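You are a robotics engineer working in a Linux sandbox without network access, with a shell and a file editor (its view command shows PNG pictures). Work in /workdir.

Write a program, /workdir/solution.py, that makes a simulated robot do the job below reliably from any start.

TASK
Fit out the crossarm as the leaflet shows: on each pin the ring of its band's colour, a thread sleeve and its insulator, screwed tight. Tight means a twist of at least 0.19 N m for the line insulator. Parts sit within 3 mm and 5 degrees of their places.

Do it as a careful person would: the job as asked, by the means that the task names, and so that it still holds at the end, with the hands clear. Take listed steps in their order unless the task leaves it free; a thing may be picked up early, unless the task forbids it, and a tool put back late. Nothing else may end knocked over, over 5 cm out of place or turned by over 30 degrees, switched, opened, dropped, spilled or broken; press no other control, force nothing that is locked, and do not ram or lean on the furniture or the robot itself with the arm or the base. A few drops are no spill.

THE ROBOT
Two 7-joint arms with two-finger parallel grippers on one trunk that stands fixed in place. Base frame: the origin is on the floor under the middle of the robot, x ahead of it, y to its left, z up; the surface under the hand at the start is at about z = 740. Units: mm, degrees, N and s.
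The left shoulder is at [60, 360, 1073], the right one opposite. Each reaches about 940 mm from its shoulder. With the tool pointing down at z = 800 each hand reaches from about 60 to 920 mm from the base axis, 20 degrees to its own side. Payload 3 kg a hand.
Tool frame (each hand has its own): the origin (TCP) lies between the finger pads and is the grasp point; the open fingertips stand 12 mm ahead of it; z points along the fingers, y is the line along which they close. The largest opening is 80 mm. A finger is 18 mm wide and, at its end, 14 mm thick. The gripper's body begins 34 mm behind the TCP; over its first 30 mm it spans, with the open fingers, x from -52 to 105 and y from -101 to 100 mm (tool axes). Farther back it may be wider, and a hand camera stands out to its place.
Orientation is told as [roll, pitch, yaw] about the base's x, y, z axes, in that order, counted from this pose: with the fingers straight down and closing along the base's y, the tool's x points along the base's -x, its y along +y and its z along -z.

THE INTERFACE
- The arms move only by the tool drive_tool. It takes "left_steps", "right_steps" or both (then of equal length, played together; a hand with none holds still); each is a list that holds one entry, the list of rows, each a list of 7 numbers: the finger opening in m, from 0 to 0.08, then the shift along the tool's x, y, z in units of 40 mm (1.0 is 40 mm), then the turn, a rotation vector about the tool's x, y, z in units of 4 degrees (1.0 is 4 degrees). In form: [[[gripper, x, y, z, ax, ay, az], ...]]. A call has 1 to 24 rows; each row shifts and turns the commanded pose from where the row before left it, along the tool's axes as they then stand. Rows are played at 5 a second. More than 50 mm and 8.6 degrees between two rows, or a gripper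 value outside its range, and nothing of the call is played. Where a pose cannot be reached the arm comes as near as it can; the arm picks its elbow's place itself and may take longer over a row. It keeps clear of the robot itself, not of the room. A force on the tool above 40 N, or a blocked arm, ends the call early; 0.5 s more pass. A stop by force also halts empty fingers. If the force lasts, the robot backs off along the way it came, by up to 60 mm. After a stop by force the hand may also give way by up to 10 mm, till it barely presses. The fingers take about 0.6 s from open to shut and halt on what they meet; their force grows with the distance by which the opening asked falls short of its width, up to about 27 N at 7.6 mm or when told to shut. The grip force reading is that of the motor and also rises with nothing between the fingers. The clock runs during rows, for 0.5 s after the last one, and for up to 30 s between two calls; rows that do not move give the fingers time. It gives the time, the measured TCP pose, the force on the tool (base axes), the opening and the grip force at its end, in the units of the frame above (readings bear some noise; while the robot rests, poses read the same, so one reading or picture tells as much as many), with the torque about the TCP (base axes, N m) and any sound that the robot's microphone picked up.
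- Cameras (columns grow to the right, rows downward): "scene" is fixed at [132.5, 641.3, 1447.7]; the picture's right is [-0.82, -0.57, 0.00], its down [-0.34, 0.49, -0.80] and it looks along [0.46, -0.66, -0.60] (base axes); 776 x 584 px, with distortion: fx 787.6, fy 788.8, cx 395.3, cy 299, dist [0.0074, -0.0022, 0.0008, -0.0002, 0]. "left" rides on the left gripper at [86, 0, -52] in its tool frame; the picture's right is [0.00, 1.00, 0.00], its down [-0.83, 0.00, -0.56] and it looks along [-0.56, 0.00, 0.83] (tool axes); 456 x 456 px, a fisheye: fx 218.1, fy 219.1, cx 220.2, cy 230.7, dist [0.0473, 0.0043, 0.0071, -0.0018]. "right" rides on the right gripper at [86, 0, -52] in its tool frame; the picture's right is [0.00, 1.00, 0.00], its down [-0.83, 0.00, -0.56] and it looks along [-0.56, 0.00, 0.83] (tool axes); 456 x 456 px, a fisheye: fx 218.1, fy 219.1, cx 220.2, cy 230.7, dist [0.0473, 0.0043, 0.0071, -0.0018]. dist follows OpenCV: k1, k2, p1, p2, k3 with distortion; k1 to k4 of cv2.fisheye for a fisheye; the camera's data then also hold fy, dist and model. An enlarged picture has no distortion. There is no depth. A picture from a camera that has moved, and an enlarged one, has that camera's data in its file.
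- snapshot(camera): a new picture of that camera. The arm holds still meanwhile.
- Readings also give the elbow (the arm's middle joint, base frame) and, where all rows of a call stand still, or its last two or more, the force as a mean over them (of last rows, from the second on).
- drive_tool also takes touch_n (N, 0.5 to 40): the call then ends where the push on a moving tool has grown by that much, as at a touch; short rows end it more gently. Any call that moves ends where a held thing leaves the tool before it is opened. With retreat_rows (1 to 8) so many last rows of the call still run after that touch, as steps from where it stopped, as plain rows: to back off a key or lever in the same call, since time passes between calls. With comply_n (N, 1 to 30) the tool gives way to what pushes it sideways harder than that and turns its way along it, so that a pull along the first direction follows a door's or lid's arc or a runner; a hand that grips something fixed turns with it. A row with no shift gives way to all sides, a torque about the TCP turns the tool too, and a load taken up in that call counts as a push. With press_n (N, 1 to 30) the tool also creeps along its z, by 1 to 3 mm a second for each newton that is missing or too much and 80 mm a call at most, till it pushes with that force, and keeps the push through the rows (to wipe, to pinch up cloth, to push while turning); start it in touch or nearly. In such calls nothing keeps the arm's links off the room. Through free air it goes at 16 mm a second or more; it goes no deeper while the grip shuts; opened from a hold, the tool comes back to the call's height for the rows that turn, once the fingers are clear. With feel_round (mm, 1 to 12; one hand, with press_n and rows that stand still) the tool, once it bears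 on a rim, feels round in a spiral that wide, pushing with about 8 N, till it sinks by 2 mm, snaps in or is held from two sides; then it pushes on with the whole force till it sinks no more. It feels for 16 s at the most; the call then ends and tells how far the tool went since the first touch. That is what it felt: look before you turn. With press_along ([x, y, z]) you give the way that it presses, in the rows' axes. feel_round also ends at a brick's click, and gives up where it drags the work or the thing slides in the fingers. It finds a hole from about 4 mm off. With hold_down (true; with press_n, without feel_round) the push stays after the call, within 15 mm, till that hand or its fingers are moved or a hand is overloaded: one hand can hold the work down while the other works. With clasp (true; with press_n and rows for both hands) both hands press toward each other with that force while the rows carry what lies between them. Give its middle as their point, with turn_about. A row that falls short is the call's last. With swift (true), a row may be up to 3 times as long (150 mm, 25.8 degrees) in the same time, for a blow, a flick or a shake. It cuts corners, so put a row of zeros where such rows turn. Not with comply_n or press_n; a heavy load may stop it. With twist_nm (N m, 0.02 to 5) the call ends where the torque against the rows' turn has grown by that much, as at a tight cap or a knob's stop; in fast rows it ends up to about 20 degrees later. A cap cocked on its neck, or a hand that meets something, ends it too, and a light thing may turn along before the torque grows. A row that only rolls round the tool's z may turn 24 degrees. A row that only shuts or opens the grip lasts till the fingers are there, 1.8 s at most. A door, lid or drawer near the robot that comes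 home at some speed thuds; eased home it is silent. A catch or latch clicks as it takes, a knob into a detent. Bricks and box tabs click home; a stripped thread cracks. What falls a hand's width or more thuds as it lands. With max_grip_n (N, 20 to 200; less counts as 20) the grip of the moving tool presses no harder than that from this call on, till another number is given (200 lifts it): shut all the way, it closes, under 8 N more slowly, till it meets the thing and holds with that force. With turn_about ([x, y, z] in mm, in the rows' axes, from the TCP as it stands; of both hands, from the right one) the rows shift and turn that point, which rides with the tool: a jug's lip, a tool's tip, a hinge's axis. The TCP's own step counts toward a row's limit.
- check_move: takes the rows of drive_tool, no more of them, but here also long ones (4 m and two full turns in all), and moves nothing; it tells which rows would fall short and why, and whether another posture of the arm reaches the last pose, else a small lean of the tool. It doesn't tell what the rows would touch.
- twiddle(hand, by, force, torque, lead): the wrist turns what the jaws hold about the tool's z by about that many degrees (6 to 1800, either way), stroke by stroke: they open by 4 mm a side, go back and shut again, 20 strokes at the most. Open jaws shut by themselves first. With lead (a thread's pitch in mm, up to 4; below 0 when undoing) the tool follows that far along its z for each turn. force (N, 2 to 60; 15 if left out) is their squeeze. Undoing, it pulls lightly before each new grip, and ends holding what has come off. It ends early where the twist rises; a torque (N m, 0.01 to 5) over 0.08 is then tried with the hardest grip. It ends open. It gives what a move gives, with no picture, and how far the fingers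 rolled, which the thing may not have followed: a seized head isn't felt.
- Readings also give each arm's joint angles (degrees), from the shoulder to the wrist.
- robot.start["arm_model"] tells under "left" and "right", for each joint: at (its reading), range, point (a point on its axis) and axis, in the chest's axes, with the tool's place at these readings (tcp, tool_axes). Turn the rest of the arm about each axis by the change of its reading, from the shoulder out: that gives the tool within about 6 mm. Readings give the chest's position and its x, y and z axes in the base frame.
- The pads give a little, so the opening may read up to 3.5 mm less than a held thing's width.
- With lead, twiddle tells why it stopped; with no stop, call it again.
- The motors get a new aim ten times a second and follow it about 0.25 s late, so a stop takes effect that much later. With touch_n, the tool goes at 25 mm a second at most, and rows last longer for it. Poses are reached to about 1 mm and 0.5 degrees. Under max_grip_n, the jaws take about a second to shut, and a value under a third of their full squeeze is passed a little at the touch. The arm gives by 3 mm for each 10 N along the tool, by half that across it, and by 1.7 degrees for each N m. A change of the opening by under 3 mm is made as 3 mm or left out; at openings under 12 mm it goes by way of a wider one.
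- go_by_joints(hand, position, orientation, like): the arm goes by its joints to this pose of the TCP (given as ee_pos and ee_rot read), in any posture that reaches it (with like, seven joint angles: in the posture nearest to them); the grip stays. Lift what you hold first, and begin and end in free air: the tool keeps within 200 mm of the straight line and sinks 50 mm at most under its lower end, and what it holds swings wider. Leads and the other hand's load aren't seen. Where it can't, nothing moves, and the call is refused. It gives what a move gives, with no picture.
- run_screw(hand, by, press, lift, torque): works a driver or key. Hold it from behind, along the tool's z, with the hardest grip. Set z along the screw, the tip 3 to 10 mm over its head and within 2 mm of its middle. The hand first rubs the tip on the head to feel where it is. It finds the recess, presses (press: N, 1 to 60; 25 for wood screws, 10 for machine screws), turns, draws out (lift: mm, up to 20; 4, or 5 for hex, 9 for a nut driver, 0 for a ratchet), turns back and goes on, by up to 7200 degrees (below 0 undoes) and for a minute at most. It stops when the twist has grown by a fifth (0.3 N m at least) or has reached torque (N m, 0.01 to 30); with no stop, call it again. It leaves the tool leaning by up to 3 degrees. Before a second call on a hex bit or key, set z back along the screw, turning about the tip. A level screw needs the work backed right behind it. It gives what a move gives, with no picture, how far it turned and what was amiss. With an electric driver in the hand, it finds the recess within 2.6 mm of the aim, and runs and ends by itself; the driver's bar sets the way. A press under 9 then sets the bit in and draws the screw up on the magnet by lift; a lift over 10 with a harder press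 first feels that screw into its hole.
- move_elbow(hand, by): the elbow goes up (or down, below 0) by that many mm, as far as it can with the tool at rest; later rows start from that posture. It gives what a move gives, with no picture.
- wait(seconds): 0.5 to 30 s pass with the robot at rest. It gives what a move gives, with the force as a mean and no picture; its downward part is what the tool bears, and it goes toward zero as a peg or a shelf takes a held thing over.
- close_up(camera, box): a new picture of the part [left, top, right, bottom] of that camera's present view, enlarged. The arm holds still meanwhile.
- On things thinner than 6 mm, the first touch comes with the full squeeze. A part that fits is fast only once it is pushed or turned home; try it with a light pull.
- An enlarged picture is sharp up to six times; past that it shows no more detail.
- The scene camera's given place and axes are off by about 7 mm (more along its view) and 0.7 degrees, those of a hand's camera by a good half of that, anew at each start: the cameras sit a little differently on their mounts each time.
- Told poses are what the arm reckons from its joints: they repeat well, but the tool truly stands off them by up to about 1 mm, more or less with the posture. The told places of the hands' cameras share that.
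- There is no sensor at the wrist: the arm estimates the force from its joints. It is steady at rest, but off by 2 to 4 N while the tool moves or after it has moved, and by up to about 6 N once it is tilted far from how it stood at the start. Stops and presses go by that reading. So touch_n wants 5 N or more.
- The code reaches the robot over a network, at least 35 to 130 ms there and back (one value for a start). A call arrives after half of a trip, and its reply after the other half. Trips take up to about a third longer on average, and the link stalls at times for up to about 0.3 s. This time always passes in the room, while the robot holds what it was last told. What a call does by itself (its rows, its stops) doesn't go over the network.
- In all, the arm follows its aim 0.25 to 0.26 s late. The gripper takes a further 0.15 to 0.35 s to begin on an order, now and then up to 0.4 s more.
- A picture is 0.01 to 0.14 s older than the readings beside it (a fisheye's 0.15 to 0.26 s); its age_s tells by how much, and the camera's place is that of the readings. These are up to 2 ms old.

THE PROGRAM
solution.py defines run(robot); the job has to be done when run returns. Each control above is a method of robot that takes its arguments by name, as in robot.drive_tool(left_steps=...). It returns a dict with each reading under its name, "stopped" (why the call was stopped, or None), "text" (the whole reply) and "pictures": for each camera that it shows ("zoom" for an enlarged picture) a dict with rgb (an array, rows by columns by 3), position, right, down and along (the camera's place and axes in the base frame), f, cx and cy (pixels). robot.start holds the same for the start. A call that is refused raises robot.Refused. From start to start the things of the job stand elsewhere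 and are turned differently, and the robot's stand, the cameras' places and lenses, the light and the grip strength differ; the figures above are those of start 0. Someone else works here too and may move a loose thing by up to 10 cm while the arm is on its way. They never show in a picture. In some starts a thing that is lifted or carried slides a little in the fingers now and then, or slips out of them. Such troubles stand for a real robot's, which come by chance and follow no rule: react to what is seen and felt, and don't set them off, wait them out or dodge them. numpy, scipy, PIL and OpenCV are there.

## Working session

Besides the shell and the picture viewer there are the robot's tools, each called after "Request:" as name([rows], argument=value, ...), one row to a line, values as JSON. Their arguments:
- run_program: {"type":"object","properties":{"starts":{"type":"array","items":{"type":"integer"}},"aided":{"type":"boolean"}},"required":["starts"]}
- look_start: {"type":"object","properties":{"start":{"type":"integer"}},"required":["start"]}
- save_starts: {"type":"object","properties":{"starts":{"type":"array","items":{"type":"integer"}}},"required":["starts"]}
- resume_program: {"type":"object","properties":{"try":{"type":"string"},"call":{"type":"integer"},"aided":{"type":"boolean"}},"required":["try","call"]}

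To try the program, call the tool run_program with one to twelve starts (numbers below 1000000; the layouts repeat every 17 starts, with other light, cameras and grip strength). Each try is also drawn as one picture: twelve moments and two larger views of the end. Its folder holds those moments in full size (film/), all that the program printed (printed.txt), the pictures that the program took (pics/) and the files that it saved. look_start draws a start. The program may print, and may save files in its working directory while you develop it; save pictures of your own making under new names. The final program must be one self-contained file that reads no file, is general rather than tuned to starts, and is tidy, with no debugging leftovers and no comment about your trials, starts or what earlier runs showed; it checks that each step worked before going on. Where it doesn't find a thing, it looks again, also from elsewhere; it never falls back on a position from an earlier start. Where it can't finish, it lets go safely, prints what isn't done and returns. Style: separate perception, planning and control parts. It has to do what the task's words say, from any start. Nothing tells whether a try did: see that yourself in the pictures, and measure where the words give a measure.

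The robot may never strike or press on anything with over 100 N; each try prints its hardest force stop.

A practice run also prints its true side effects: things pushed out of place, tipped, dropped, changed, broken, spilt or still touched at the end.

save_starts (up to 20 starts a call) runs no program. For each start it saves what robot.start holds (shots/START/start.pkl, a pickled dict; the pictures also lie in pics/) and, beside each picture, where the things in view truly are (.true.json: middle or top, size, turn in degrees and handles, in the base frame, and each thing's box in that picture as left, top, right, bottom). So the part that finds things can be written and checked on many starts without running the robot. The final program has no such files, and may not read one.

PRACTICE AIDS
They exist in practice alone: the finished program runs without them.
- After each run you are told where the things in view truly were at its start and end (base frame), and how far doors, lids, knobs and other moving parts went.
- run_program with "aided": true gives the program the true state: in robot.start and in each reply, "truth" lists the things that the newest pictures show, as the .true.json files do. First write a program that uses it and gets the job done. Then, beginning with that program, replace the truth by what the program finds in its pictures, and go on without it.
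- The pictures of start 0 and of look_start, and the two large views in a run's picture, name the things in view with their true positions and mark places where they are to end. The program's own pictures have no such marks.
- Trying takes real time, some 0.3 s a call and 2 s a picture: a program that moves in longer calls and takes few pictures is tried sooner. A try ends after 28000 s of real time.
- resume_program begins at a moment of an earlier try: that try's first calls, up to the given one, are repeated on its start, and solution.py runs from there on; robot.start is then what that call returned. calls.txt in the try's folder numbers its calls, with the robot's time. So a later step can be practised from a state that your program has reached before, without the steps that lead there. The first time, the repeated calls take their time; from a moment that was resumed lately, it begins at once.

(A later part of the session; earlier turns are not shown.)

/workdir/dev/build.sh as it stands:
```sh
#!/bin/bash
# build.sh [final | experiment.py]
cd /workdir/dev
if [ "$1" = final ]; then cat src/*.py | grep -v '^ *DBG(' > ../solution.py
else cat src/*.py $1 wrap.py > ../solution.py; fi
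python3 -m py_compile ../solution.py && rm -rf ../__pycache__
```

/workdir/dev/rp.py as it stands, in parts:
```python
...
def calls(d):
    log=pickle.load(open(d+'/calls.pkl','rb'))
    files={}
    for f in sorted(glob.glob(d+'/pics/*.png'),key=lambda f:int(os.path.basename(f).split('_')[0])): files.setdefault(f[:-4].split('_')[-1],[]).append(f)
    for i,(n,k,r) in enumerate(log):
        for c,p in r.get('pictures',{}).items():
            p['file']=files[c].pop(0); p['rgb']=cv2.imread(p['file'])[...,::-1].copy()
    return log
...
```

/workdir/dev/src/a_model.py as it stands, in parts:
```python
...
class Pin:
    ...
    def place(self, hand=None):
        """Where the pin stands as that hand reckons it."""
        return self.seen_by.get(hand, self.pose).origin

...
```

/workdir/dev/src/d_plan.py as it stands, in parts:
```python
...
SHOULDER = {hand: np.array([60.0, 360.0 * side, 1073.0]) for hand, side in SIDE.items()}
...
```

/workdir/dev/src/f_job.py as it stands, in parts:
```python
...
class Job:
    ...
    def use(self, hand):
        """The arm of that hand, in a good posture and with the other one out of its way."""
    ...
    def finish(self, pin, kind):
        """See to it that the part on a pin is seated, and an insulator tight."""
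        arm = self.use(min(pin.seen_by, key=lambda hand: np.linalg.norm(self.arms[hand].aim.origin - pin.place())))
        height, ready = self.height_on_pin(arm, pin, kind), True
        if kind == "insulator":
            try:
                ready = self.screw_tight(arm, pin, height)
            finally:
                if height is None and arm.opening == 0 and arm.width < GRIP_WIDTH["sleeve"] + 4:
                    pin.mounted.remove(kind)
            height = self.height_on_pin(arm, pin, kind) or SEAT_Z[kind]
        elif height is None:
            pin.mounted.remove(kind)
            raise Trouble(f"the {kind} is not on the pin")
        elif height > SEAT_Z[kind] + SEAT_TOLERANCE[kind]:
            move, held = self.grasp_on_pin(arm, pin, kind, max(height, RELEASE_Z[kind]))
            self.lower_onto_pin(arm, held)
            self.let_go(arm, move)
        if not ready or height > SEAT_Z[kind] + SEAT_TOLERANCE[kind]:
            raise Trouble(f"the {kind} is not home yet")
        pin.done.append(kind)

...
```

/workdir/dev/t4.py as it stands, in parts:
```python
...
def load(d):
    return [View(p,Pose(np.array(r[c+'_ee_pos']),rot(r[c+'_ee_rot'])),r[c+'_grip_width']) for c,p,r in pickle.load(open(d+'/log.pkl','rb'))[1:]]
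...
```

```bash
cd /workdir/dev && cat src/b_view.py src/c_parts.py
```

```text
# ============================================================================
# Perception
# ============================================================================

def ramp(value, zero, one):
    return np.clip((value - zero) / (one - zero), 0, 1)


# How much a pixel looks like a material, from 0 to 1. a is log(red / green),
# b is log(green / blue) and v is log(brightness), all relative to the table.
LOOKS_LIKE = {
    "yellow": lambda a, b, v: np.minimum(ramp(b, 0.15, 0.5), ramp(np.abs(a) - 0.15 * b, 0.2, 0.08)),
    "green": lambda a, b, v: np.minimum(ramp(a, -0.13, -0.35), ramp(b, -0.2, -0.05)),
    "blue": lambda a, b, v: ramp(b + 0.4 * a, -0.35, -0.6) * (a < 0.05) * (b < -0.3),
    "red": lambda a, b, v: np.minimum(ramp(a, 0.15, 0.45), np.maximum(
        ramp(b - 0.45 * a, -0.2, -0.3), ramp(v + 0.3 * a, -0.25, -0.1) * (b < 0.03))),
    "orange": lambda a, b, v: np.minimum.reduce([ramp(a - 0.15 * b, 0.08, 0.26), ramp(b, 0.05, 0.2), np.maximum(
        ramp(v + 1.2 * a, 0.15, 0.35), ramp(b, 0.45, 0.6))]),
    "brown": lambda a, b, v: np.minimum.reduce([ramp(a, 0.1, 0.26), ramp(v + 1.2 * a, 0.45, 0.25),
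                                                ramp(b, 0.65, 0.5), ramp(b - 0.45 * a, -0.35, -0.25)]),
    "white": lambda a, b, v: np.minimum.reduce([ramp(b + 0.2 * np.maximum(v, -0.4), -0.03, -0.11),
                                                ramp(b, -0.45, -0.35), ramp(np.abs(a + 0.04), 0.2, 0.12),
                                                ramp(v, -1.0, -0.75)]),
    "table": lambda a, b, v: np.minimum.reduce([ramp(np.abs(b + 0.1 * np.maximum(v, -0.5)), 0.12, 0.06),
                                                ramp(np.abs(a - 0.01), 0.12, 0.07), ramp(v, -0.9, -0.6)]),
}


def sample(image, pixels):
    """Bilinear look-up at an array of (column, row)."""
    flat = np.asarray(pixels, np.float32).reshape(-1, 2)
    if not len(flat):
        return np.zeros(np.shape(pixels)[:-1] + image.shape[2:], image.dtype)
    rows = np.resize(flat, (-(-len(flat) // 512), 512, 2))
    out = cv2.remap(image, rows, None, cv2.INTER_LINEAR, borderMode=cv2.BORDER_REPLICATE)
    return out.reshape(-1, *image.shape[2:])[:len(flat)].reshape(np.shape(pixels)[:-1] + image.shape[2:])


class View:
    """A picture with its camera. mount corrects where the camera sits (shift, turn)."""

    def __init__(self, picture, tool=None, opening=0.0, mount=np.zeros(6), table_colour=None):
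        self.picture, self.tool, self.opening = picture, tool, opening
        self.rgb = picture["rgb"]
        self.size = np.array(self.rgb.shape[1::-1])
        self.fisheye = picture.get("model") == "fisheye"
        self.focal = np.array([picture["f"], picture.get("fy", picture["f"])])
        self.centre = np.array([picture["cx"], picture["cy"]])
        axes = np.array([picture["right"], picture["down"], picture["along"]], float).T
        self.told = Pose(np.array(picture["position"], float), Rotation.from_matrix(axes).as_matrix())
        self.set_mount(mount)
        self._looks = {}
        self.table_colour = self._measure_table() if table_colour is None else table_colour

    def set_mount(self, mount):
        self.camera = self.told @ Pose(mount[:3], Rotation.from_rotvec(mount[3:], degrees=True).as_matrix())

    def _bend(self, angle):
        k = self.picture["dist"]
        return angle * (1 + k[0] * angle ** 2 + k[1] * angle ** 4 + k[2] * angle ** 6 + k[3] * angle ** 8)

    def project(self, points):
        seen = self.camera.local(points)
        if self.fisheye:
            off = np.maximum(np.hypot(seen[..., 0], seen[..., 1]), 1e-9)
            scale = self._bend(np.minimum(np.arctan2(off, seen[..., 2]), 1.7)) / off
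        else:
            scale = 1 / np.maximum(seen[..., 2], 1.0)
        return seen[..., :2] * scale[..., None] * self.focal + self.centre

    def on_level(self, pixels, z):
        """Where the rays of these pixels meet the level z."""
        flat = (np.asarray(pixels, float) - self.centre) / self.focal
        if self.fisheye:
            off = np.maximum(np.linalg.norm(flat, axis=-1, keepdims=True), 1e-9)
            angles = np.linspace(0, 1.5, 300)
            flat = flat * np.tan(np.interp(off, self._bend(angles), angles)) / off
        rays = np.concatenate([flat, np.ones_like(flat[..., :1])], -1) @ self.camera.axes.T
        return self.camera.origin + rays * (z - self.camera.origin[2]) / np.minimum(rays[..., 2:], -1e-3)

    def pixels_per_mm(self, point):
        return self.focal[0] / np.linalg.norm(point - self.camera.origin)

    @cached_property
    def smooth(self):
        return cv2.GaussianBlur(self.rgb.astype(np.float32), (0, 0), 0.6 if "model" in self.picture else 1.0)

    @cached_property
    def _log_colour(self):
        logs = np.log(self.smooth + 6)
        return np.stack([logs[..., 0] - logs[..., 1], logs[..., 1] - logs[..., 2], logs.max(-1)], -1)

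    @cached_property
    def chroma(self):
        return np.ptp(np.log(self.smooth + 6), axis=-1)

    def _measure_table(self):
        """The table's colour, as the commonest beige where the table should be."""
        grid = np.mgrid[250:900:12, -550:550:12].reshape(2, -1).T
        pixels = self.project(np.c_[grid, np.full(len(grid), TABLE_Z)])
        colours = sample(self._log_colour, pixels[self.shows(pixels)])
        beige = colours[(np.abs(colours[:, 0] - 0.11) < 0.17) & (np.abs(colours[:, 1] - 0.28) < 0.2)]
        if len(beige) < 50:
            return np.array([0.11, 0.27, 5.0])
        bright = beige[beige[:, 2] > np.percentile(beige[:, 2], 25)]
        return np.median(bright[bright[:, 1] > np.percentile(bright[:, 1], 25)], 0)

    def looks_like(self, material):
        if material not in self._looks:
            relative = np.moveaxis(self._log_colour - self.table_colour, -1, 0)
            self._looks[material] = LOOKS_LIKE[material](*relative).astype(np.float32)
        return self._looks[material]

    def hull(self, piece):
        """The outline of a convex piece; long edges bend in a fisheye, so they are divided."""
        if self.fisheye and len(piece) <= 12:
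            t = np.linspace(0, 1, 13)[:, None, None, None]
            piece = (piece[:, None] * t + piece[None] * (1 - t)).reshape(-1, 3)
        if not self.fisheye:
            piece = self._in_front(piece)
        if len(piece) < 3:
            return np.zeros((0, 2), np.float32)
        return cv2.convexHull(np.clip(self.project(piece), -2e4, 2e4).astype(np.float32))[:, 0]

    def _in_front(self, piece, near=15.0):
        """The part of a convex piece that lies before the camera."""
        depth = self.camera.local(piece)[:, 2] - near
        before, behind = depth > 0, depth <= 0
        if not behind.any() or len(piece) > 12:
            return piece[before]
        share = depth[before, None] / (depth[before, None] - depth[None, behind])
        cuts = piece[before, None] + share[..., None] * (piece[None, behind] - piece[before, None])
        return np.vstack([piece[before], cuts.reshape(-1, 3)])

    def silhouette(self, pieces, grow=0):
        mask = np.zeros(self.rgb.shape[:2], np.uint8)
        for piece in pieces:
            for slab in self._slabs(piece):
                hull = self.hull(slab)
                if len(hull):
                    cv2.fillConvexPoly(mask, np.round(hull * 8).astype(np.int32), 1, shift=3)
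        if grow:
            mask = cv2.dilate(mask, cv2.getStructuringElement(cv2.MORPH_ELLIPSE, (2 * grow + 1,) * 2))
        return mask > 0

    def _slabs(self, piece):
        """A long prism looks concave in a fisheye: cut it into short ones."""
        if not self.fisheye or len(piece) not in (6, 8):
            return [piece]
        one, other = np.split(piece, 2)
        cuts = [one + t * (other - one) for t in np.linspace(0, 1, 2 + int(np.linalg.norm(other[0] - one[0]) / 60))]
        return [np.vstack(pair) for pair in zip(cuts, cuts[1:])]

    @cached_property
    def blind(self):
        """Pixels outside the lens's circle or covered by the camera's own hand."""
        mask = np.zeros(self.rgb.shape[:2], bool)
        if self.fisheye:
            rows, columns = np.indices(mask.shape)
            mask |= np.hypot(columns - self.centre[0], rows - self.centre[1]) > 1.19 * self.focal[0]
        if self.tool is not None:
            boxes = finger_boxes(self.opening) + [((-19, y, -60), (19, y + 34, -PALM)) for y in range(-102, 102, 34)]
            mask |= self.silhouette([self.tool.apply(box_corners(*box)) for box in boxes], grow=4)
        return mask

    def shows(self, pixels, hidden=None):
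        hidden = self.blind if hidden is None else hidden | self.blind
        index = np.round(np.clip(pixels, 0, self.size - 1)).astype(int)
        return np.all((pixels >= 1) & (pixels <= self.size - 2), -1) & ~hidden[index[..., 1], index[..., 0]]

    def share(self, material, points, hidden=None):
        """How much the visible ones of these points look like the material, and how many are visible."""
        pixels = self.project(points)
        visible = self.shows(pixels, hidden)
        total = (sample(self.looks_like(material), pixels) * visible).sum(-1)
        return total / np.maximum(visible.sum(-1), 1), visible.mean(-1)


def level_grid(xs, ys, z):
    x, y = np.meshgrid(xs, ys, indexing="ij")
    return np.stack([x, y, np.full(x.shape, z)], -1)


def level_map(views, material, grid):
    """How much each point of a grid looks like the material, as a mean over the views."""
    total, count = np.zeros(grid.shape[:-1]), np.zeros(grid.shape[:-1])
    for view in views:
        pixels = view.project(grid)
        weight = view.shows(pixels) * (np.linalg.norm(grid - view.camera.origin, axis=-1) / 400) ** -3
        total += weight * sample(view.looks_like(material), pixels)
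        count += weight
    return (total / np.maximum(count, 0.15)).astype(np.float32)


def peaks(score, grid, count, least, apart):
    """The highest spots of a score over a grid, as (point, score), at least so many cells apart."""
    score, found = score.copy(), []
    while len(found) < count and score.max() > least:
        i, j = np.unravel_index(score.argmax(), score.shape)
        near = np.s_[max(i - apart // 2, 0):i + apart // 2 + 1, max(j - apart // 2, 0):j + apart // 2 + 1]
        weight = np.maximum(score[near] - 0.7 * score[i, j], 0)[..., None]
        found.append(((grid[near] * weight).sum((0, 1)) / weight.sum(), score[i, j]))
        cv2.circle(score, (int(j), int(i)), apart, 0, -1)
    return found


def find_pins(views):
    """The four pins, in their order along the crossarm, from its coloured bands; or None."""
    grid = level_grid(np.arange(250, 1000, 4.0), np.arange(-750, 750, 4.0), BAR_TOP)
    options = []
    for colour in BAND_COLOURS:
        seen = level_map(views, colour, grid)
        score = cv2.blur(seen, (17, 11)) - cv2.blur(seen, (35, 35))
        options.append([(colour, *peak) for peak in peaks(score, grid, 6, 0.2, 12)])
    best, best_cost = None, np.inf
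    for bands in itertools.product(*options):
        points = np.array([point for _, point, _ in bands])
        middle = points.mean(0)
        along = np.linalg.svd(points - middle)[2][0]
        along *= -1 if along[1] > 0 else 1
        order = np.argsort(points @ along)
        ideal = middle + (np.arange(4)[:, None] - 1.5) * PIN_SPACING * along
        misfit = np.linalg.norm(points[order] - ideal, axis=1).max()
        cost = misfit - 20 * sum(score for _, _, score in bands)
        if misfit < 20 and cost < best_cost:
            best_cost = cost
            best = [Pin(bands[k][0], Pose(at_height(point, TABLE_Z), turn(UP, bearing(along))))
                    for k, point in zip(order, ideal)]
    return best


def find_leaflet(views, bar):
    """The leaflet's frame (middle of its front foot, x toward its back); or None."""
    away = bar.axes[:, 1] * np.sign(bar.axes[0, 1])
    across = np.linspace(-1, 1, 15) * (LEAFLET_HALF_WIDTH - 6)
    paper = np.array([(LEAFLET_LEAN * z / LEAFLET_HEIGHT, y, z) for z in (6, 14, 45) for y in across])
    around = np.array([(x, y, 0) for x in (-7, -16) for y in across]
                      + [(x, side * (LEAFLET_HALF_WIDTH + gap), 0)
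                         for x in (-4, 4) for side in (-1, 1) for gap in (6, 14, 22)])
    facing = [view for view in views if np.linalg.norm((view.camera.origin - bar.origin)[:2]) < 300]
    centre, best = np.array([230.0, 0, 0]), 0.0
    for spans, steps in (((140, 220, 16), (8, 20, 4)), ((8, 20, 4), (2, 4, 1))):
        tries = centre + np.array(list(itertools.product(
            *[np.arange(-span, span + 1, step) for span, step in zip(spans, steps)])))
        origins = bar.origin + tries[:, :1] * away + tries[:, 1:2] * bar.axes[:, 0]
        axes = Rotation.from_euler("z", bearing(away) + tries[:, 2:], degrees=True).as_matrix()
        score, count = np.zeros(len(tries)), np.zeros(len(tries))
        for view in facing:
            white, seen = view.share("white", origins[:, None] + paper @ axes.transpose(0, 2, 1))
            beside, _ = view.share("white", origins[:, None] + around @ axes.transpose(0, 2, 1))
            score += seen * (white - beside)
            count += seen
        score /= np.maximum(count, 1.0)
        k = score.argmax()
        centre, best, pose = tries[k], score[k], Pose(origins[k], axes[k])
    return pose if best > 0.35 else None


def contrast(view, part, hidden):
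    """How well a part's colour ends at its outline, and which share of that outline is visible."""
    points, normals = outline(view, part.pose, SHAPE[part.kind], 40)
    pixels, depth = view.project(part.pose.apply(points)), max(2.5 * view.pixels_per_mm(part.middle), 1.5)
    inner, outer = pixels - depth * normals, pixels + depth * normals
    visible = view.shows(inner, hidden) & view.shows(outer, hidden)
    if not visible.any():
        return 0.0, 0.0
    looks = view.looks_like(part.colour)
    return (sample(looks, inner) - sample(looks, outer))[visible].mean(), visible.sum() / max(len(visible), 40)


def spot_part(view, colour, place, hidden):
    """The standing part near a place that fits a wide view best."""
    kind = KIND_OF[colour]
    part = Part(colour, resting(kind, place))
    points, normals = outline(view, part.pose, SHAPE[kind], 40)
    scale = view.pixels_per_mm(part.middle)
    shift = best_shift(view, view.project(part.pose.apply(points)), normals, colour,
                       (0.5 * RADIUS[kind] + 3) * scale, max(2.5 * scale, 1.5), hidden)
    part.pose = resting(kind, view.on_level(view.project(part.middle) + shift, part.middle[2]))
    sharp, visible = contrast(view, part, hidden)
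    part.quality = sharp * min(visible / 0.8, 1) * np.interp(scale, (0.3, 0.6, 1.2), (0.5, 0.9, 1))
    return part


def note_parts(bench, view):
    """Bring the bench's list of loose parts up to date with a wide view."""
    hidden, cell = view.silhouette(bench.fixed_pieces(), grow=3), 3.0
    for kind in STEPS[::-1]:
        grid = level_grid(np.arange(200, 1000, cell), np.arange(-720, 720, cell), TABLE_Z + HEIGHT[kind] / 2)
        pixels, size = view.project(grid), 2 * int(0.8 * RADIUS[kind] / cell) + 1
        usable = view.shows(pixels, hidden) & (np.linalg.norm(grid - view.camera.origin, axis=-1) < 620)
        covered = []
        for colour in (colour for colour in KIND_OF if KIND_OF[colour] == kind):
            seen = sample(view.looks_like(colour), pixels) * usable
            score = cv2.blur(seen, (size, size)) - cv2.blur(seen, (4 * size + 1, 4 * size + 1))
            found = [spot_part(view, colour, place, hidden) for place, _ in peaks(score, grid, 6, 0.25, size)]
            known = [part for part in bench.parts if part.colour == colour]
            for part in known:
                sharp, visible = contrast(view, part, hidden)
                if visible > 0.7 and view.pixels_per_mm(part.middle) > 0.5:
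                    part.quality = min(part.quality, sharp + 0.1)
            kept = []
            for part in sorted(found + known, key=lambda part: -part.quality):
                if part.quality > 0.2 and all(np.linalg.norm(part.middle - other.middle) > 1.7 * RADIUS[kind]
                                              for other in kept):
                    kept.append(part)
            kept = kept[:bench.still_loose(colour)]
            bench.parts = [part for part in bench.parts if part not in known] + kept
            covered += [piece for part in kept for piece in part.pieces()]
        if kind == "insulator":
            hidden = hidden | view.silhouette(covered, grow=1)


def fit_part(looks, colour, placed, spread, search):
    """Fit a part to close views, given as (view, hidden). placed(unknowns) is its pose."""
    shape, unknowns = SHAPE[KIND_OF[colour]], np.zeros(len(spread))

    def misses(unknowns):
        pose = placed(unknowns)
        return np.concatenate([edges.misses(pose) for edges in traced])

    for reach, shift, slack in ((3, search, 1.0), (3, 0, 0.6), (1.5, 0, 0.4)):
        pose = placed(unknowns)
        traced = [trace(view, pose, *outline(view, pose, shape), reach, colour, hidden, shift) for view, hidden in looks]
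        unknowns = fit(misses, np.array(spread, float), unknowns, slack)
    tolerance = 0.5 + RADIUS[KIND_OF[colour]] / 60
    agree = (np.abs(misses(unknowns)) < tolerance).sum() / max(sum(edges.sought for edges in traced), 35 * len(looks))
    return Part(colour, placed(unknowns), agree)


def is_reversed(views, sleeve):
    """Whether a sleeve's open end is where its closed top is taken to be: the bore looks dark."""
    def facing(view):
        return unit(view.camera.origin - sleeve.middle) @ sleeve.pose.axis

    view = max(views, key=lambda view: abs(facing(view)))
    sees_top = facing(view) > 0
    circles = [sleeve.pose.apply(lathe([(radius, HEIGHT["sleeve"] * sees_top)], 24)) for radius in (2, 4.5, 8.3)]
    *middle, rim = (sample(view.smooth, view.project(circle))[:, 0] for circle in circles)
    DBG("bore", facing(view), np.percentile(middle, 25) / np.median(rim))
    return (np.percentile(middle, 25) < 0.8 * np.median(rim)) == sees_top


def fit_resting(looks, part, tilts):
    """The pose on the table, among those with these tilts, that fits close views of a part best."""
    fits = []
    for tilt in tilts:
        for direction in range(0, 360, 30) if tilt % 180 else [0]:
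            fits.append(fit_part(looks, part.colour, lambda change: resting(
                part.kind, part.middle + at_height(change, 0), tilt, direction + change[2]),
                (15, 15, 20), search=0.5 * RADIUS[part.kind] + 6))
    return max(fits, key=lambda fitted: fitted.quality)


def support(view, colour, pixels, normals, scale):
    """How clearly a part of this colour ends at an outline, for each of an array of outlines."""
    gap = max(0.6 * scale, 1.5) * normals
    inner, outer = sample(view.smooth, pixels - gap), sample(view.smooth, pixels + gap)
    step = np.linalg.norm(inner - outer, axis=-1) / (np.linalg.norm(inner + outer, axis=-1) / 2 + 25)
    within, beyond = (sample(view.looks_like(colour), pixels + way * gap) for way in (-5, 2.5))
    visible = view.shows(pixels - 2 * gap) & view.shows(pixels + 2 * gap)
    clear = ramp(step, 0.03, 0.15) * (1 - 0.8 * beyond) * (0.5 + 0.5 * within)
    return (clear * visible).sum(-1) / (visible.sum(-1) + 8)


def best_match(view, colour, pose, shifts, doubt=0.0):
    """The part in this pose, moved by the shift that the view supports most once its doubt is taken off."""
    points, normals = outline(view, pose, SHAPE[KIND_OF[colour]], 50)
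    pixels = view.project(pose.apply(points) + shifts[:, None])
    score = support(view, colour, pixels, normals, view.pixels_per_mm(Part(colour, pose).middle)) - doubt
    return Part(colour, pose.shifted(shifts[score.argmax()]), score.max())


def fit_held(view, held):
    """A held part in the tool's frame: it may have slid between the pads, or swung about the line between them."""
    closing = view.tool.axes[:, 1]
    slides = np.array(list(itertools.product(np.arange(-3, 16.0), np.arange(-12, 13.0), (-0.7, 0, 0.7))))
    shifts = slides @ [-UP, np.cross(UP, closing), closing]
    matches = []
    for swing in range(-30, 31, 3):
        change = np.sqrt((slides[:, 0] / 6) ** 2 + (slides[:, 1] / 3) ** 2 + (swing / 8) ** 2)
        pose = view.tool @ Pose(np.zeros(3), turn([0, 1, 0], swing)) @ held.pose
        matches.append(best_match(view, held.colour, pose, shifts, doubt=0.3 * change / (change + 2)))
    best = max(matches, key=lambda match: match.quality)
    return replace(best, pose=view.tool.inverse() @ best.pose)


def ring_height(view, colour, place):
    """How high the foot of a ring on a pin is, from the near rim of its hole; or None."""
    toward = bearing(view.camera.origin - place)
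    rim = np.array([heading(toward + angle) for angle in np.linspace(-45, 45, 15)]) * RING_HOLE + 15 * UP
    heights = np.arange(BAR_TOP - 30, PIN_TOP - 16, 0.5)
    points = rim + np.array([at_height(place, z) for z in heights])[:, None]
    steel, ring = ([sample(view.chroma, view.project(points + way * dz * UP)) for dz in (1.5, 4, 7, 10)]
                   for way in (1, -1))
    step = (np.mean(ring, 0) - np.max(steel, 0)).mean(1) * view.share(colour, points - 5 * UP)[0]
    height = heights[step.argmax()] if step.max() > 0.12 else 0
    DBG("ring step", step.max(), height)
    return height if height > BAR_TOP - 4 else None


def height_on_pin(view, colour, place):
    """How high the foot of a part on a pin is; None if the view shows no such part there."""
    kind, play = KIND_OF[colour], (-1.2, -0.6, 0, 0.6, 1.2)
    if kind == "ring":
        return ring_height(view, colour, place)
    matches = []
    for z in np.arange(SEAT_Z[kind] - 4, PIN_TOP + 4, 8):
        shifts = np.array(list(itertools.product(play, play, np.arange(-4, 4, 0.5))))
        matches.append(best_match(view, colour, Pose(at_height(place, z)), shifts,
                                  doubt=0.03 * np.linalg.norm(shifts[:, :2], axis=1)))
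    best = max(matches, key=lambda match: match.quality)
    DBG("on pin q", best.quality)
    return best.pose.origin[2] if best.quality > 0.38 else None
```

```bash
cd /workdir/dev && cat wrap.py; cat t20.py; sed -n '/\[2[3-9][0-9]\]\|\[3[0-9][0-9]\]/p' ../runs/021_start9/debug.txt | cut -c1-260
```

```text
# ---- development wrapper
import pickle as _pk, sys as _sys, time as _time, traceback as _tb
class _Logged:
    def __init__(s, robot):
        s._r = robot; s.start = robot.start; s.Refused = robot.Refused; s.log = [("start", {}, s._slim(robot.start))]
    def _slim(s, r):
        r = dict(r); r["pictures"] = {c: {k: v for k, v in p.items() if k != "rgb"} for c, p in r.get("pictures", {}).items()}; return r
    def __getattr__(s, name):
        def f(**k):
            try: r = getattr(s._r, name)(**k)
            except s.Refused as e:
                s.log.append((name, k, {"refused": str(e)})); raise
            s.log.append((name, k, s._slim(r))); return r
        return f
_run = run
_L = None
def DBG(*a):
    _f.write("[%d] " % (len(_L.log) - 1) + " ".join(str(np.round(x, 2)) if isinstance(x, (np.ndarray, float, np.floating)) else str(x) for x in a) + "\n"); _f.flush()
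def run(robot):
    global _L, _f
    _L = _Logged(robot); _f = open("debug.txt", "w")
    try: _run(_L)
    finally: _pk.dump(_L.log, open("calls.pkl", "wb"))
def TRUE(point, kind=""):
    th = [t for t in _L.log[-1][2].get("truth", []) if kind in t["name"]]
    if not th: return "T:-"
    t = min(th, key=lambda t: np.linalg.norm(np.array(t["centre"]) - point))
    return "T:%s/%s" % (np.round(np.array(t["centre"]) - point, 1).tolist(), t["tilt"])
import pickle,sys,numpy as np
log=pickle.load(open('/workdir/runs/'+sys.argv[1]+'/calls.pkl','rb'))
a,b=int(sys.argv[2]),int(sys.argv[3])
for i in range(a,b+1):
    n,k,r=log[i]
    if n in('close_up','snapshot'): continue
    h='right' if 'right_steps' in k or k.get('hand')=='right' or k.get('camera')=='right' else 'left'
    p=np.array(r.get(h+'_ee_pos'))
    t=[(x['name'].split()[-1][:3],x['centre'],x['tilt']) for x in r.get('truth',[]) if np.linalg.norm(np.array(x['centre'][:2])-p[:2])<30 and ('ring' not in x['name'] or len(sys.argv)>4)]
    print(i,n[:5],{x:y for x,y in k.items() if 'steps' not in x and x!='hand'} or '',*p,r.get(h+'_ee_rot'),r.get(h+'_grip_width'),r.get(h+'_contact_force'),r.get(h+'_moment'),(r.get('stopped') or '')[:20],[l for l in r.get('text','').split('\n') if 'sound' in l or 'heard' in l] or '',t)
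[231] pick left white 2.75 49.3 [ 0.28 -0.07  0.2 ] 0 0 aside T:[-1.6, -1.3, 0.5]/0
[234] hold white 0.69 [0.29 0.   0.95] 3  T:[-0.9, 0.7, -0.2]/1 0
[242] examine brown [ 0.35 -1.4   0.  ] [ 786.99 -161.92  782.5 ] 0.75 T:[0.0, -1.1, -0.5]/0
[248] pick right brown 3.02 49.0 [ 0.11 -0.38  1.1 ] 0 0 pin T:[0.0, -1.1, 0.5]/0
[250] hold brown 0.71 [ 0.  0. -0.] 0  T:[0.5, -1.1, 0.3]/0 0
[255] lowered insulator True 0.4 [ 0.5  0.8 -0.7]
[259] on pin q 0.81
[259] on pin insulator 12.5 T:[0.3, -1.6, 12.5]/0
[262] pick right brown 0.0 49.9 [-0.05  0.06  0.2 ] 0 None aside T:[0.3, -1.6, 0.0]/0
[264] twiddle ['time_s: 597.1', 'stops so far: 1, the hardest at 40 N', 'stopped: the force on the tool passed its limit at 40 N (the readings are from after the stop); the commanded pose is now the measured one', 'fingers rolled: 690.0', 'strokes: 5'] [669.2 
[265] twiddle ['time_s: 598.1', 'stops so far: 1, the hardest at 40 N', 'fingers rolled: 0.0', 'strokes: 0', 'stopped: the grip shut on nothing'] [669.4  70.7 894.1]
[269] on pin q 0.84
[269] on pin insulator 5.5 T:[0.3, -1.6, 4.5]/0
[269] TROUBLE work_on ['green', 'insulator'] the insulator is not home yet 
[274] on pin q 0.83
[274] on pin insulator 2.5 T:[0.3, -1.6, 4.5]/0
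[279] pick right brown 0.0 49.9 [-0.15  0.16  0.  ] 0 None aside T:[1.3, -1.6, -1.0]/0
[280] drawn up True 0.1
[282] twiddle ['time_s: 651.6', 'stops so far: 1, the hardest at 40 N', 'fingers rolled: 385.0', 'strokes: 5', 'stopped: the twist at the wrist rose to the torque asked for'] [669.5  71.4 888.4]
[286] on pin q 0.8
[286] on pin insulator 0.5 T:[0.3, -1.6, 0.5]/0
[289] examine brown [1.77 0.15 0.  ] [ 736.79 -353.89  782.5 ] 0.81 T:[0.2, -1.1, -0.5]/0
[293] pick right brown 2.99 49.9 [-0.49 -0.21  0.5 ] 0 0 pin T:[0.2, -1.1, 0.5]/0
[295] hold brown 0.61 [-0. -0. -0.] 0  T:[0.5, -0.1, -0.0]/0 0
[296] lowered insulator True 0.6 [ 0.  -0.9 -0.7]
[300] on pin q 0.81
[300] on pin insulator 13.5 T:[0.7, -0.9, 12.5]/0
[303] pick right brown 0.0 49.6 [ 0.28 -0.31 -0.1 ] 0 None aside T:[0.7, -0.9, -1.0]/0
[305] twiddle ['time_s: 748.1', 'stops so far: 1, the hardest at 40 N', 'fingers rolled: 1070.0', 'strokes: 7'] [ 669.4 -129.4  890.2]
[306] twiddle ['time_s: 769.2', 'stops so far: 1, the hardest at 40 N', 'fingers rolled: 2.0', 'strokes: 2', 'stopped: the twist at the wrist rose to the torque asked for'] [ 669.5 -129.3  890.2]
[310] on pin q 0.79
[310] on pin insulator 1.0 T:[0.7, -0.9, 0.5]/0
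[313] examine white [ 1.6  -1.69  0.  ] [368.4    1.69 782.5 ] 1.0 T:[0.6, -0.7, -0.5]/0
[317] pick right white 2.25 0.0 [ 0.2  -0.49  1.1 ] 0 0 pin T:[1.6, -66.7, -0.5]/0
[317] TROUBLE work_on ['blue', 'insulator'] the fingers did not get the insulator 
[324] examine white [ 0.95 -0.61  0.  ] [369.51 -64.45 782.5 ] 1.0 T:[0.5, -0.6, -0.5]/0
[329] pick right white 2.24 49.3 [-0.41 -0.05 -0.7 ] 0 0 pin T:[0.5, -0.6, 0.5]/0
[331] hold white 0.33 [-0.   0.7  0. ] 0  T:[-0.0, -0.7, -0.0]/0 0
[333] lowered insulator True 0.4 [-0.1  0.2 -0.8]
[337] on pin q 0.51
[337] on pin insulator 13.0 T:[0.0, -1.1, 12.5]/0
[340] pick right white 0.0 49.0 [0.22 0.23 0.3 ] 0 None aside T:[0.0, -1.1, -0.5]/0
[342] twiddle ['time_s: 881.5', 'stops so far: 1, the hardest at 40 N', 'fingers rolled: 1080.0', 'strokes: 7'] [ 670.8 -328.9  889.8]
[343] twiddle ['time_s: 902.6', 'stops so far: 1, the hardest at 40 N', 'fingers rolled: 1.0', 'strokes: 2', 'stopped: the twist at the wrist rose to the torque asked for'] [ 670.3 -329.1  890.1]
[347] on pin q 0.5
[347] on pin insulator 0.5 T:[0.0, -1.1, 0.5]/0
```

```bash
cd /workdir/dev && python3 t20.py 021_start9 250 286 | cut -c1-330; cat ../runs/021_start9/printed.txt; python3 - <<'E'
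import pickle
log=pickle.load(open('/workdir/runs/021_start9/calls.pkl','rb'))
for i in (262,263,264,265,282): print(i, log[i][2]['text'][:1400]); print()
E
```

```text
251 drive  670.3 71.8 964.3 [-0.1, -0.2, 87.3] 49.0 [-0.8, -0.9, -3.1] [0.15, -0.21, -0.03]   [('sle', [671.0, 70.0, 867.0], 0), ('ins', [671.0, 71.0, 939.0], 0)]
252 drive  669.1 71.4 964.3 [-0.1, -0.2, 87.2] 49.0 [-0.3, -0.4, -2.8] [0.11, -0.11, -0.05]   [('sle', [671.0, 70.0, 867.0], 0), ('ins', [670.0, 71.0, 938.0], 0)]
253 drive  669.0 71.3 964.2 [0.0, -0.2, 87.2] 49.0 [-0.4, -0.5, -2.7] [0.11, -0.12, -0.05]   [('sle', [671.0, 70.0, 867.0], 0), ('ins', [670.0, 71.0, 938.0], 0)]
254 drive  669.9 71.1 964.8 [0.0, -0.2, 87.2] 49.0 [-0.7, -0.7, -3.4] [0.07, -0.18, -0.01]   [('sle', [671.0, 70.0, 867.0], 0), ('ins', [670.0, 70.0, 939.0], 0)]
255 drive {'touch_n': 6.0} 669.3 71.1 903.5 [0.0, -0.2, 87.2] 49.0 [0.5, 0.8, -0.7] [0.15, -0.05, 0.04] stopped in row 22 (r  [('sle', [671.0, 70.0, 867.0], 0), ('ins', [670.0, 70.0, 878.0], 0)]
256 drive  669.9 72.0 903.7 [0.0, -0.2, 87.2] 72.8 [-1.1, 0.1, 1.6] [0.03, -0.16, 0.07]   [('sle', [671.0, 70.0, 867.0], 0), ('ins', [670.0, 70.0, 878.0], 0)]
257 drive  670.4 71.7 943.6 [0.0, -0.2, 87.2] 72.8 [-0.7, -1.0, 0.6] [0.15, -0.12, 0.02]   [('sle', [671.0, 70.0, 867.0], 0), ('ins', [670.0, 70.0, 878.0], 0)]
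258 drive  669.9 72.1 952.9 [0.1, -0.2, 87.3] 72.8 [-0.5, -2.0, 0.7] [0.16, -0.06, -0.05]   [('sle', [671.0, 70.0, 867.0], 0), ('ins', [670.0, 70.0, 878.0], 0)]
260 drive  669.6 72.1 942.1 [0.0, -0.2, 80.5] 72.8 [0.3, -2.1, 2.6] [0.23, 0.01, 0.08]   [('sle', [671.0, 70.0, 867.0], 0), ('ins', [670.0, 70.0, 878.0], 0)]
261 drive {'touch_n': 8.0} 669.6 71.1 902.8 [0.0, -0.2, 80.6] 72.8 [-0.7, 1.2, 1.6] [0.01, -0.13, 0.05]   [('sle', [671.0, 70.0, 867.0], 0), ('ins', [670.0, 70.0, 878.0], 0)]
262 drive  669.7 71.7 902.7 [0.1, 0.2, 80.3] 49.9 [-0.9, 0.5, 1.9] [0.08, -0.09, 0.04]   [('sle', [671.0, 70.0, 867.0], 0), ('ins', [670.0, 70.0, 878.0], 0)]
263 drive  669.7 71.7 902.7 [0.1, 0.2, 80.3] 72.8 [-0.7, 0.5, 1.7] [0.07, -0.12, 0.04]   [('sle', [671.0, 70.0, 867.0], 0), ('ins', [670.0, 70.0, 878.0], 0)]
264 twidd {'by': 1080.0, 'force': 25, 'torque': 0.5, 'lead': 4.0} 669.2 71.2 893.8 [-0.7, 0.5, 110.4] 49.6 [-2.9, -2.5, 1.9] [0.38, -0.58, -0.05] the force on the too  [('sle', [671.0, 70.0, 867.0], 0), ('ins', [670.0, 70.0, 870.0], 0)]
265 twidd {'by': 1080.0, 'force': 25, 'torque': 0.5, 'lead': 4.0} 669.4 70.7 894.1 [-0.9, 0.4, 110.4] 49.6 [-0.7, -1.4, 2.7] [0.14, -0.13, 0.03] the grip shut on not  [('sle', [671.0, 70.0, 867.0], 0), ('ins', [670.0, 70.0, 870.0], 0)]
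266 drive  669.4 70.7 894.0 [-0.9, 0.4, 110.4] 72.5 [0.2, -0.8, 2.2] [0.15, -0.06, -0.02]   [('sle', [671.0, 70.0, 867.0], 0), ('ins', [670.0, 70.0, 870.0], 0)]
267 drive  669.4 70.5 933.1 [-0.9, 0.4, 110.4] 72.5 [0.5, -0.5, 0.0] [0.13, 0.09, -0.01]   [('sle', [671.0, 70.0, 867.0], 0), ('ins', [670.0, 70.0, 870.0], 0)]
268 drive  669.8 71.9 953.9 [0.1, 0.0, 110.4] 72.5 [-1.5, -1.5, 1.2] [0.14, -0.14, -0.07]   [('sle', [671.0, 70.0, 867.0], 0), ('ins', [670.0, 70.0, 870.0], 0)]
270 drive  670.0 72.6 1009.8 [0.0, 0.0, 110.4] 72.5 [1.8, 0.6, 1.3] [0.0, 0.06, -0.01]   [('sle', [671.0, 70.0, 867.0], 0), ('ins', [670.0, 70.0, 870.0], 0)]
271 drive  669.8 72.4 1009.8 [0.0, 0.1, 110.4] 79.7 [1.7, 0.4, 1.5] [0.04, 0.05, 0.02]   [('sle', [671.0, 70.0, 867.0], 0), ('ins', [670.0, 70.0, 870.0], 0)]
273 drive  669.3 71.2 951.9 [0.1, 0.1, 110.4] 79.7 [-0.1, 1.9, 1.1] [-0.09, -0.14, -0.02]   [('sle', [671.0, 70.0, 867.0], 0), ('ins', [670.0, 70.0, 870.0], 0)]
275 drive  669.3 71.1 951.9 [0.1, 0.1, 110.4] 72.5 [-0.4, 2.0, 1.4] [-0.1, -0.15, -0.02]   [('sle', [671.0, 70.0, 867.0], 0), ('ins', [670.0, 70.0, 870.0], 0)]
276 drive  670.0 71.2 932.4 [0.1, 0.0, 80.1] 72.5 [0.6, -0.9, 0.5] [0.35, 0.16, 0.1]   [('sle', [671.0, 70.0, 867.0], 0), ('ins', [670.0, 70.0, 870.0], 0)]
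277 drive {'touch_n': 8.0} 669.9 70.7 892.6 [0.1, 0.0, 80.2] 72.5 [0.5, -0.9, 1.9] [0.18, 0.09, 0.04]   [('sle', [671.0, 70.0, 867.0], 0), ('ins', [670.0, 70.0, 870.0], 0)]
278 drive  669.4 71.9 892.6 [0.1, 0.0, 80.2] 72.5 [0.0, -0.7, 1.1] [0.14, 0.01, 0.04]   [('sle', [671.0, 70.0, 867.0], 0), ('ins', [670.0, 70.0, 870.0], 0)]
279 drive  669.6 71.8 892.5 [0.1, 0.0, 80.2] 49.9 [0.4, -0.2, 1.4] [0.13, 0.01, -0.02]   [('sle', [671.0, 70.0, 867.0], 0), ('ins', [670.0, 70.0, 870.0], 0)]
280 drive {'touch_n': 8.0} 669.6 71.8 892.6 [0.1, 0.0, 80.2] 49.9 [-0.5, -0.6, 1.4] [0.07, -0.09, 0.03] stopped in row 4 (ri  [('sle', [671.0, 70.0, 867.0], 0), ('ins', [670.0, 70.0, 870.0], 0)]
281 drive  669.6 71.8 892.6 [0.1, 0.0, 80.2] 71.9 [0.0, -0.5, 1.4] [0.14, -0.02, 0.01]   [('sle', [671.0, 70.0, 867.0], 0), ('ins', [670.0, 70.0, 870.0], 0)]
282 twidd {'by': 1080.0, 'force': 25, 'torque': 0.5, 'lead': 4.0} 669.5 71.4 888.4 [0.0, 0.3, 97.9] 63.9 [-1.4, -1.1, 0.9] [0.09, -0.3, 0.02] the twist at the wri  [('sle', [671.0, 70.0, 867.0], 0), ('ins', [670.0, 70.0, 866.0], 0)]
283 drive  669.5 71.4 888.4 [0.0, 0.3, 97.9] 71.9 [-1.4, -0.9, 0.8] [0.08, -0.32, 0.03]   [('sle', [671.0, 70.0, 867.0], 0), ('ins', [670.0, 70.0, 866.0], 0)]
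284 drive  670.0 70.9 927.6 [0.0, 0.4, 97.9] 71.9 [0.8, 1.4, 0.7] [-0.12, 0.02, 0.0]   [('sle', [671.0, 70.0, 867.0], 0), ('ins', [670.0, 70.0, 866.0], 0)]
285 drive  669.5 72.4 953.1 [-0.2, -0.1, 98.0] 71.9 [-0.4, 0.0, 2.0] [0.0, -0.06, 0.01]   [('sle', [671.0, 70.0, 867.0], 0), ('ins', [670.0, 70.0, 866.0], 0)]
setback: the insulator is not home yet
setback: the fingers did not get the insulator
done
262 time_s: 546.9
left_ee_pos: [451.3, 539.7, 1099.9]
left_ee_rot: [0.0, 0.0, -0.4]
left_contact_force: [0.3, 0.2, 0.6]
left_mean force: [0.32, 0.21, 0.75]
left_moment: [-0.08, 0.0, -0.03]
left_grip_width: 72.5
left_grasp_force: 0.0
left_joint angles: [-8.0, -22.5, -15.2, 137.0, -6.3, 64.9, -19.8]
left_elbow: [10.0, 375.1, 1395.1]
right_ee_pos: [669.7, 71.7, 902.7]
right_ee_rot: [0.1, 0.2, 80.3]
right_contact_force: [-0.9, 0.5, 1.9]
right_mean force: [-0.99, 0.63, 1.82]
right_moment: [0.08, -0.09, 0.04]
right_grip_width: 49.9
right_grasp_force: 25.7
right_joint angles: [13.4, 51.7, 32.7, 72.4, -28.2, 64.0, -31.8]
right_elbow: [333.1, -248.8, 1215.1]
right joints allow a turn about the tool's z of: [170.0, -190.0]
chest position: [0.0, 0.0, 1072.9]
chest axes: [[1.0, 0.0, 0.0], [0.0, 1.0, 0.0], [0.0, 0.0, 1.0]]

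263 time_s: 548.2
left_ee_pos: [451.3, 539.7, 1099.9]
left_ee_rot: [0.0, 0.0, -0.4]
left_contact_force: [0.3, 0.2, 0.7]
left_mean force: [0.32, 0.27, 0.76]
left_moment: [-0.08, 0.01, -0.02]
left_grip_width: 72.5
left_grasp_force: 0.0
left_joint angles: [-8.0, -22.5, -15.2, 137.0, -6.3, 64.9, -19.8]
left_elbow: [10.0, 375.1, 1395.1]
right_ee_pos: [669.7, 71.7, 902.7]
right_ee_rot: [0.1, 0.2, 80.3]
right_contact_force: [-0.7, 0.5, 1.7]
right_mean force: [-0.74, 0.5, 1.73]
right_moment: [0.07, -0.12, 0.04]
right_grip_width: 72.8
right_grasp_force: 0.1
right_joint angles: [13.4, 51.7, 32.7, 72.4, -28.2, 64.0, -31.8]
right_elbow: [333.1, -248.8, 1215.1]
right joints allow a turn about the tool's z of: [170.0, -190.0]
chest position: [0.0, 0.0, 1072.9]
chest axes: [[1.0, 0.0, 0.0], [0.0, 1.0, 0.0], [0.0, 0.0, 1.0]]

264 time_s: 597.1
left_ee_pos: [451.2, 539.7, 1099.9]
left_ee_rot: [0.0, 0.0, -0.4]
left_contact_force: [1.6, 0.0, -0.4]
left_moment: [0.13, 0.16, 0.06]
left_grip_width: 72.5
left_grasp_force: 0.2
left_joint angles: [-8.0, -22.5, -15.2, 137.0, -6.3, 64.9, -19.8]
left_elbow: [10.0, 375.1, 1395.1]
right_ee_pos: [669.2, 71.2, 893.8]
right_ee_rot: [-0.7, 0.5, 110.4]
right_contact_force: [-2.9, -2.5, 1.9]
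right_moment: [0.38, -0.58, -0.05]
right_grip_width: 49.6
right_grasp_force: 25.3
right_joint angles: [17.4, 49.9, 25.9, 74.2, -23.3, 60.5, -63.8]
right_elbow: [325.0, -239.0, 1220.0]
chest position: [-0.1, 0.0, 1072.9]
chest axes: [[1.0, 0.0, 0.0001], [0.0, 1.0, 0.0], [-0.0001, 0.0, 1.0]]
stops so far: 1, the hardest at 40 N
stopped: the force on the tool passed its limit at 40 N (the readings are from after the stop); the commanded pose is now the measured one
fingers rolled: 690.0
strokes: 5

265 time_s: 598.1
left_ee_pos: [451.3, 539.6, 1099.9]
left_ee_rot: [0.0, 0.0, -0.4]
left_contact_force: [1.6, -0.2, -0.4]
left_moment: [0.14, 0.15, 0.07]
left_grip_width: 72.5
left_grasp_force: 0.1
left_joint angles: [-8.0, -22.5, -15.2, 137.0, -6.3, 64.9, -19.8]
left_elbow: [10.0, 375.1, 1395.1]
right_ee_pos: [669.4, 70.7, 894.1]
right_ee_rot: [-0.9, 0.4, 110.4]
right_contact_force: [-0.7, -1.4, 2.7]
right_moment: [0.14, -0.13, 0.03]
right_grip_width: 49.6
right_grasp_force: 24.5
right_joint angles: [17.3, 49.6, 25.9, 74.6, -23.3, 60.1, -63.8]
right_elbow: [324.9, -239.9, 1221.1]
chest position: [0.0, 0.0, 1072.9]
chest axes: [[1.0, 0.0, 0.0], [0.0, 1.0, 0.0], [0.0, 0.0, 1.0]]
stops so far: 1, the hardest at 40 N
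fingers rolled: 0.0
strokes: 0
stopped: the grip shut on nothing

282 time_s: 651.6
left_ee_pos: [451.3, 539.7, 1099.9]
left_ee_rot: [0.0, 0.0, -0.4]
left_contact_force: [0.5, 0.4, 0.1]
left_mean force: [0.57, 0.55, 0.05]
left_moment: [0.01, 0.04, -0.04]
left_grip_width: 72.5
left_grasp_force: 0.1
left_joint angles: [-8.0, -22.5, -15.2, 137.0, -6.3, 64.9, -19.8]
left_elbow: [10.0, 375.1, 1395.1]
right_ee_pos: [669.5, 71.4, 888.4]
right_ee_rot: [0.0, 0.3, 97.9]
right_contact_force: [-1.4, -1.1, 0.9]
right_mean force: [-1.44, -0.9, 1.08]
right_moment: [0.09, -0.3, 0.02]
right_grip_width: 63.9
right_grasp_force: 0.1
right_joint angles: [20.6, 49.7, 21.2, 73.5, -18.9, 60.4, -53.6]
right_elbow: [321.9, -230.0, 1218.7]
chest position: [0.0, 0.0, 1072.9]
chest axes: [[1.0, 0.0, 0.0], [0.0, 1.0, 0.0], [0.0, 0.0, 1.0]]
stops so far: 1, the hardest at 40 N
fingers rolled: 385.0
strokes: 5
stopped: the twist at the wrist rose to the torque asked for
```

```bash
cd /workdir/dev && python3 - <<'E'
import re
p='src/f_job.py'; s=open(p).read()
old='''        arm = self.use(min(pin.seen_by, key=lambda hand: np.linalg.norm(self.arms[hand].aim.origin - pin.place())))
'''
new='''        reach_from = SHOULDER if kind == "insulator" else {hand: arm.aim.origin for hand, arm in self.arms.items()}
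        arm = self.use(min(pin.seen_by, key=lambda hand: np.linalg.norm(reach_from[hand] - pin.place())))
'''
assert old in s
s=s.replace(old,new); open(p,'w').write(s)
E
./build.sh
```

```text
(no output)
```

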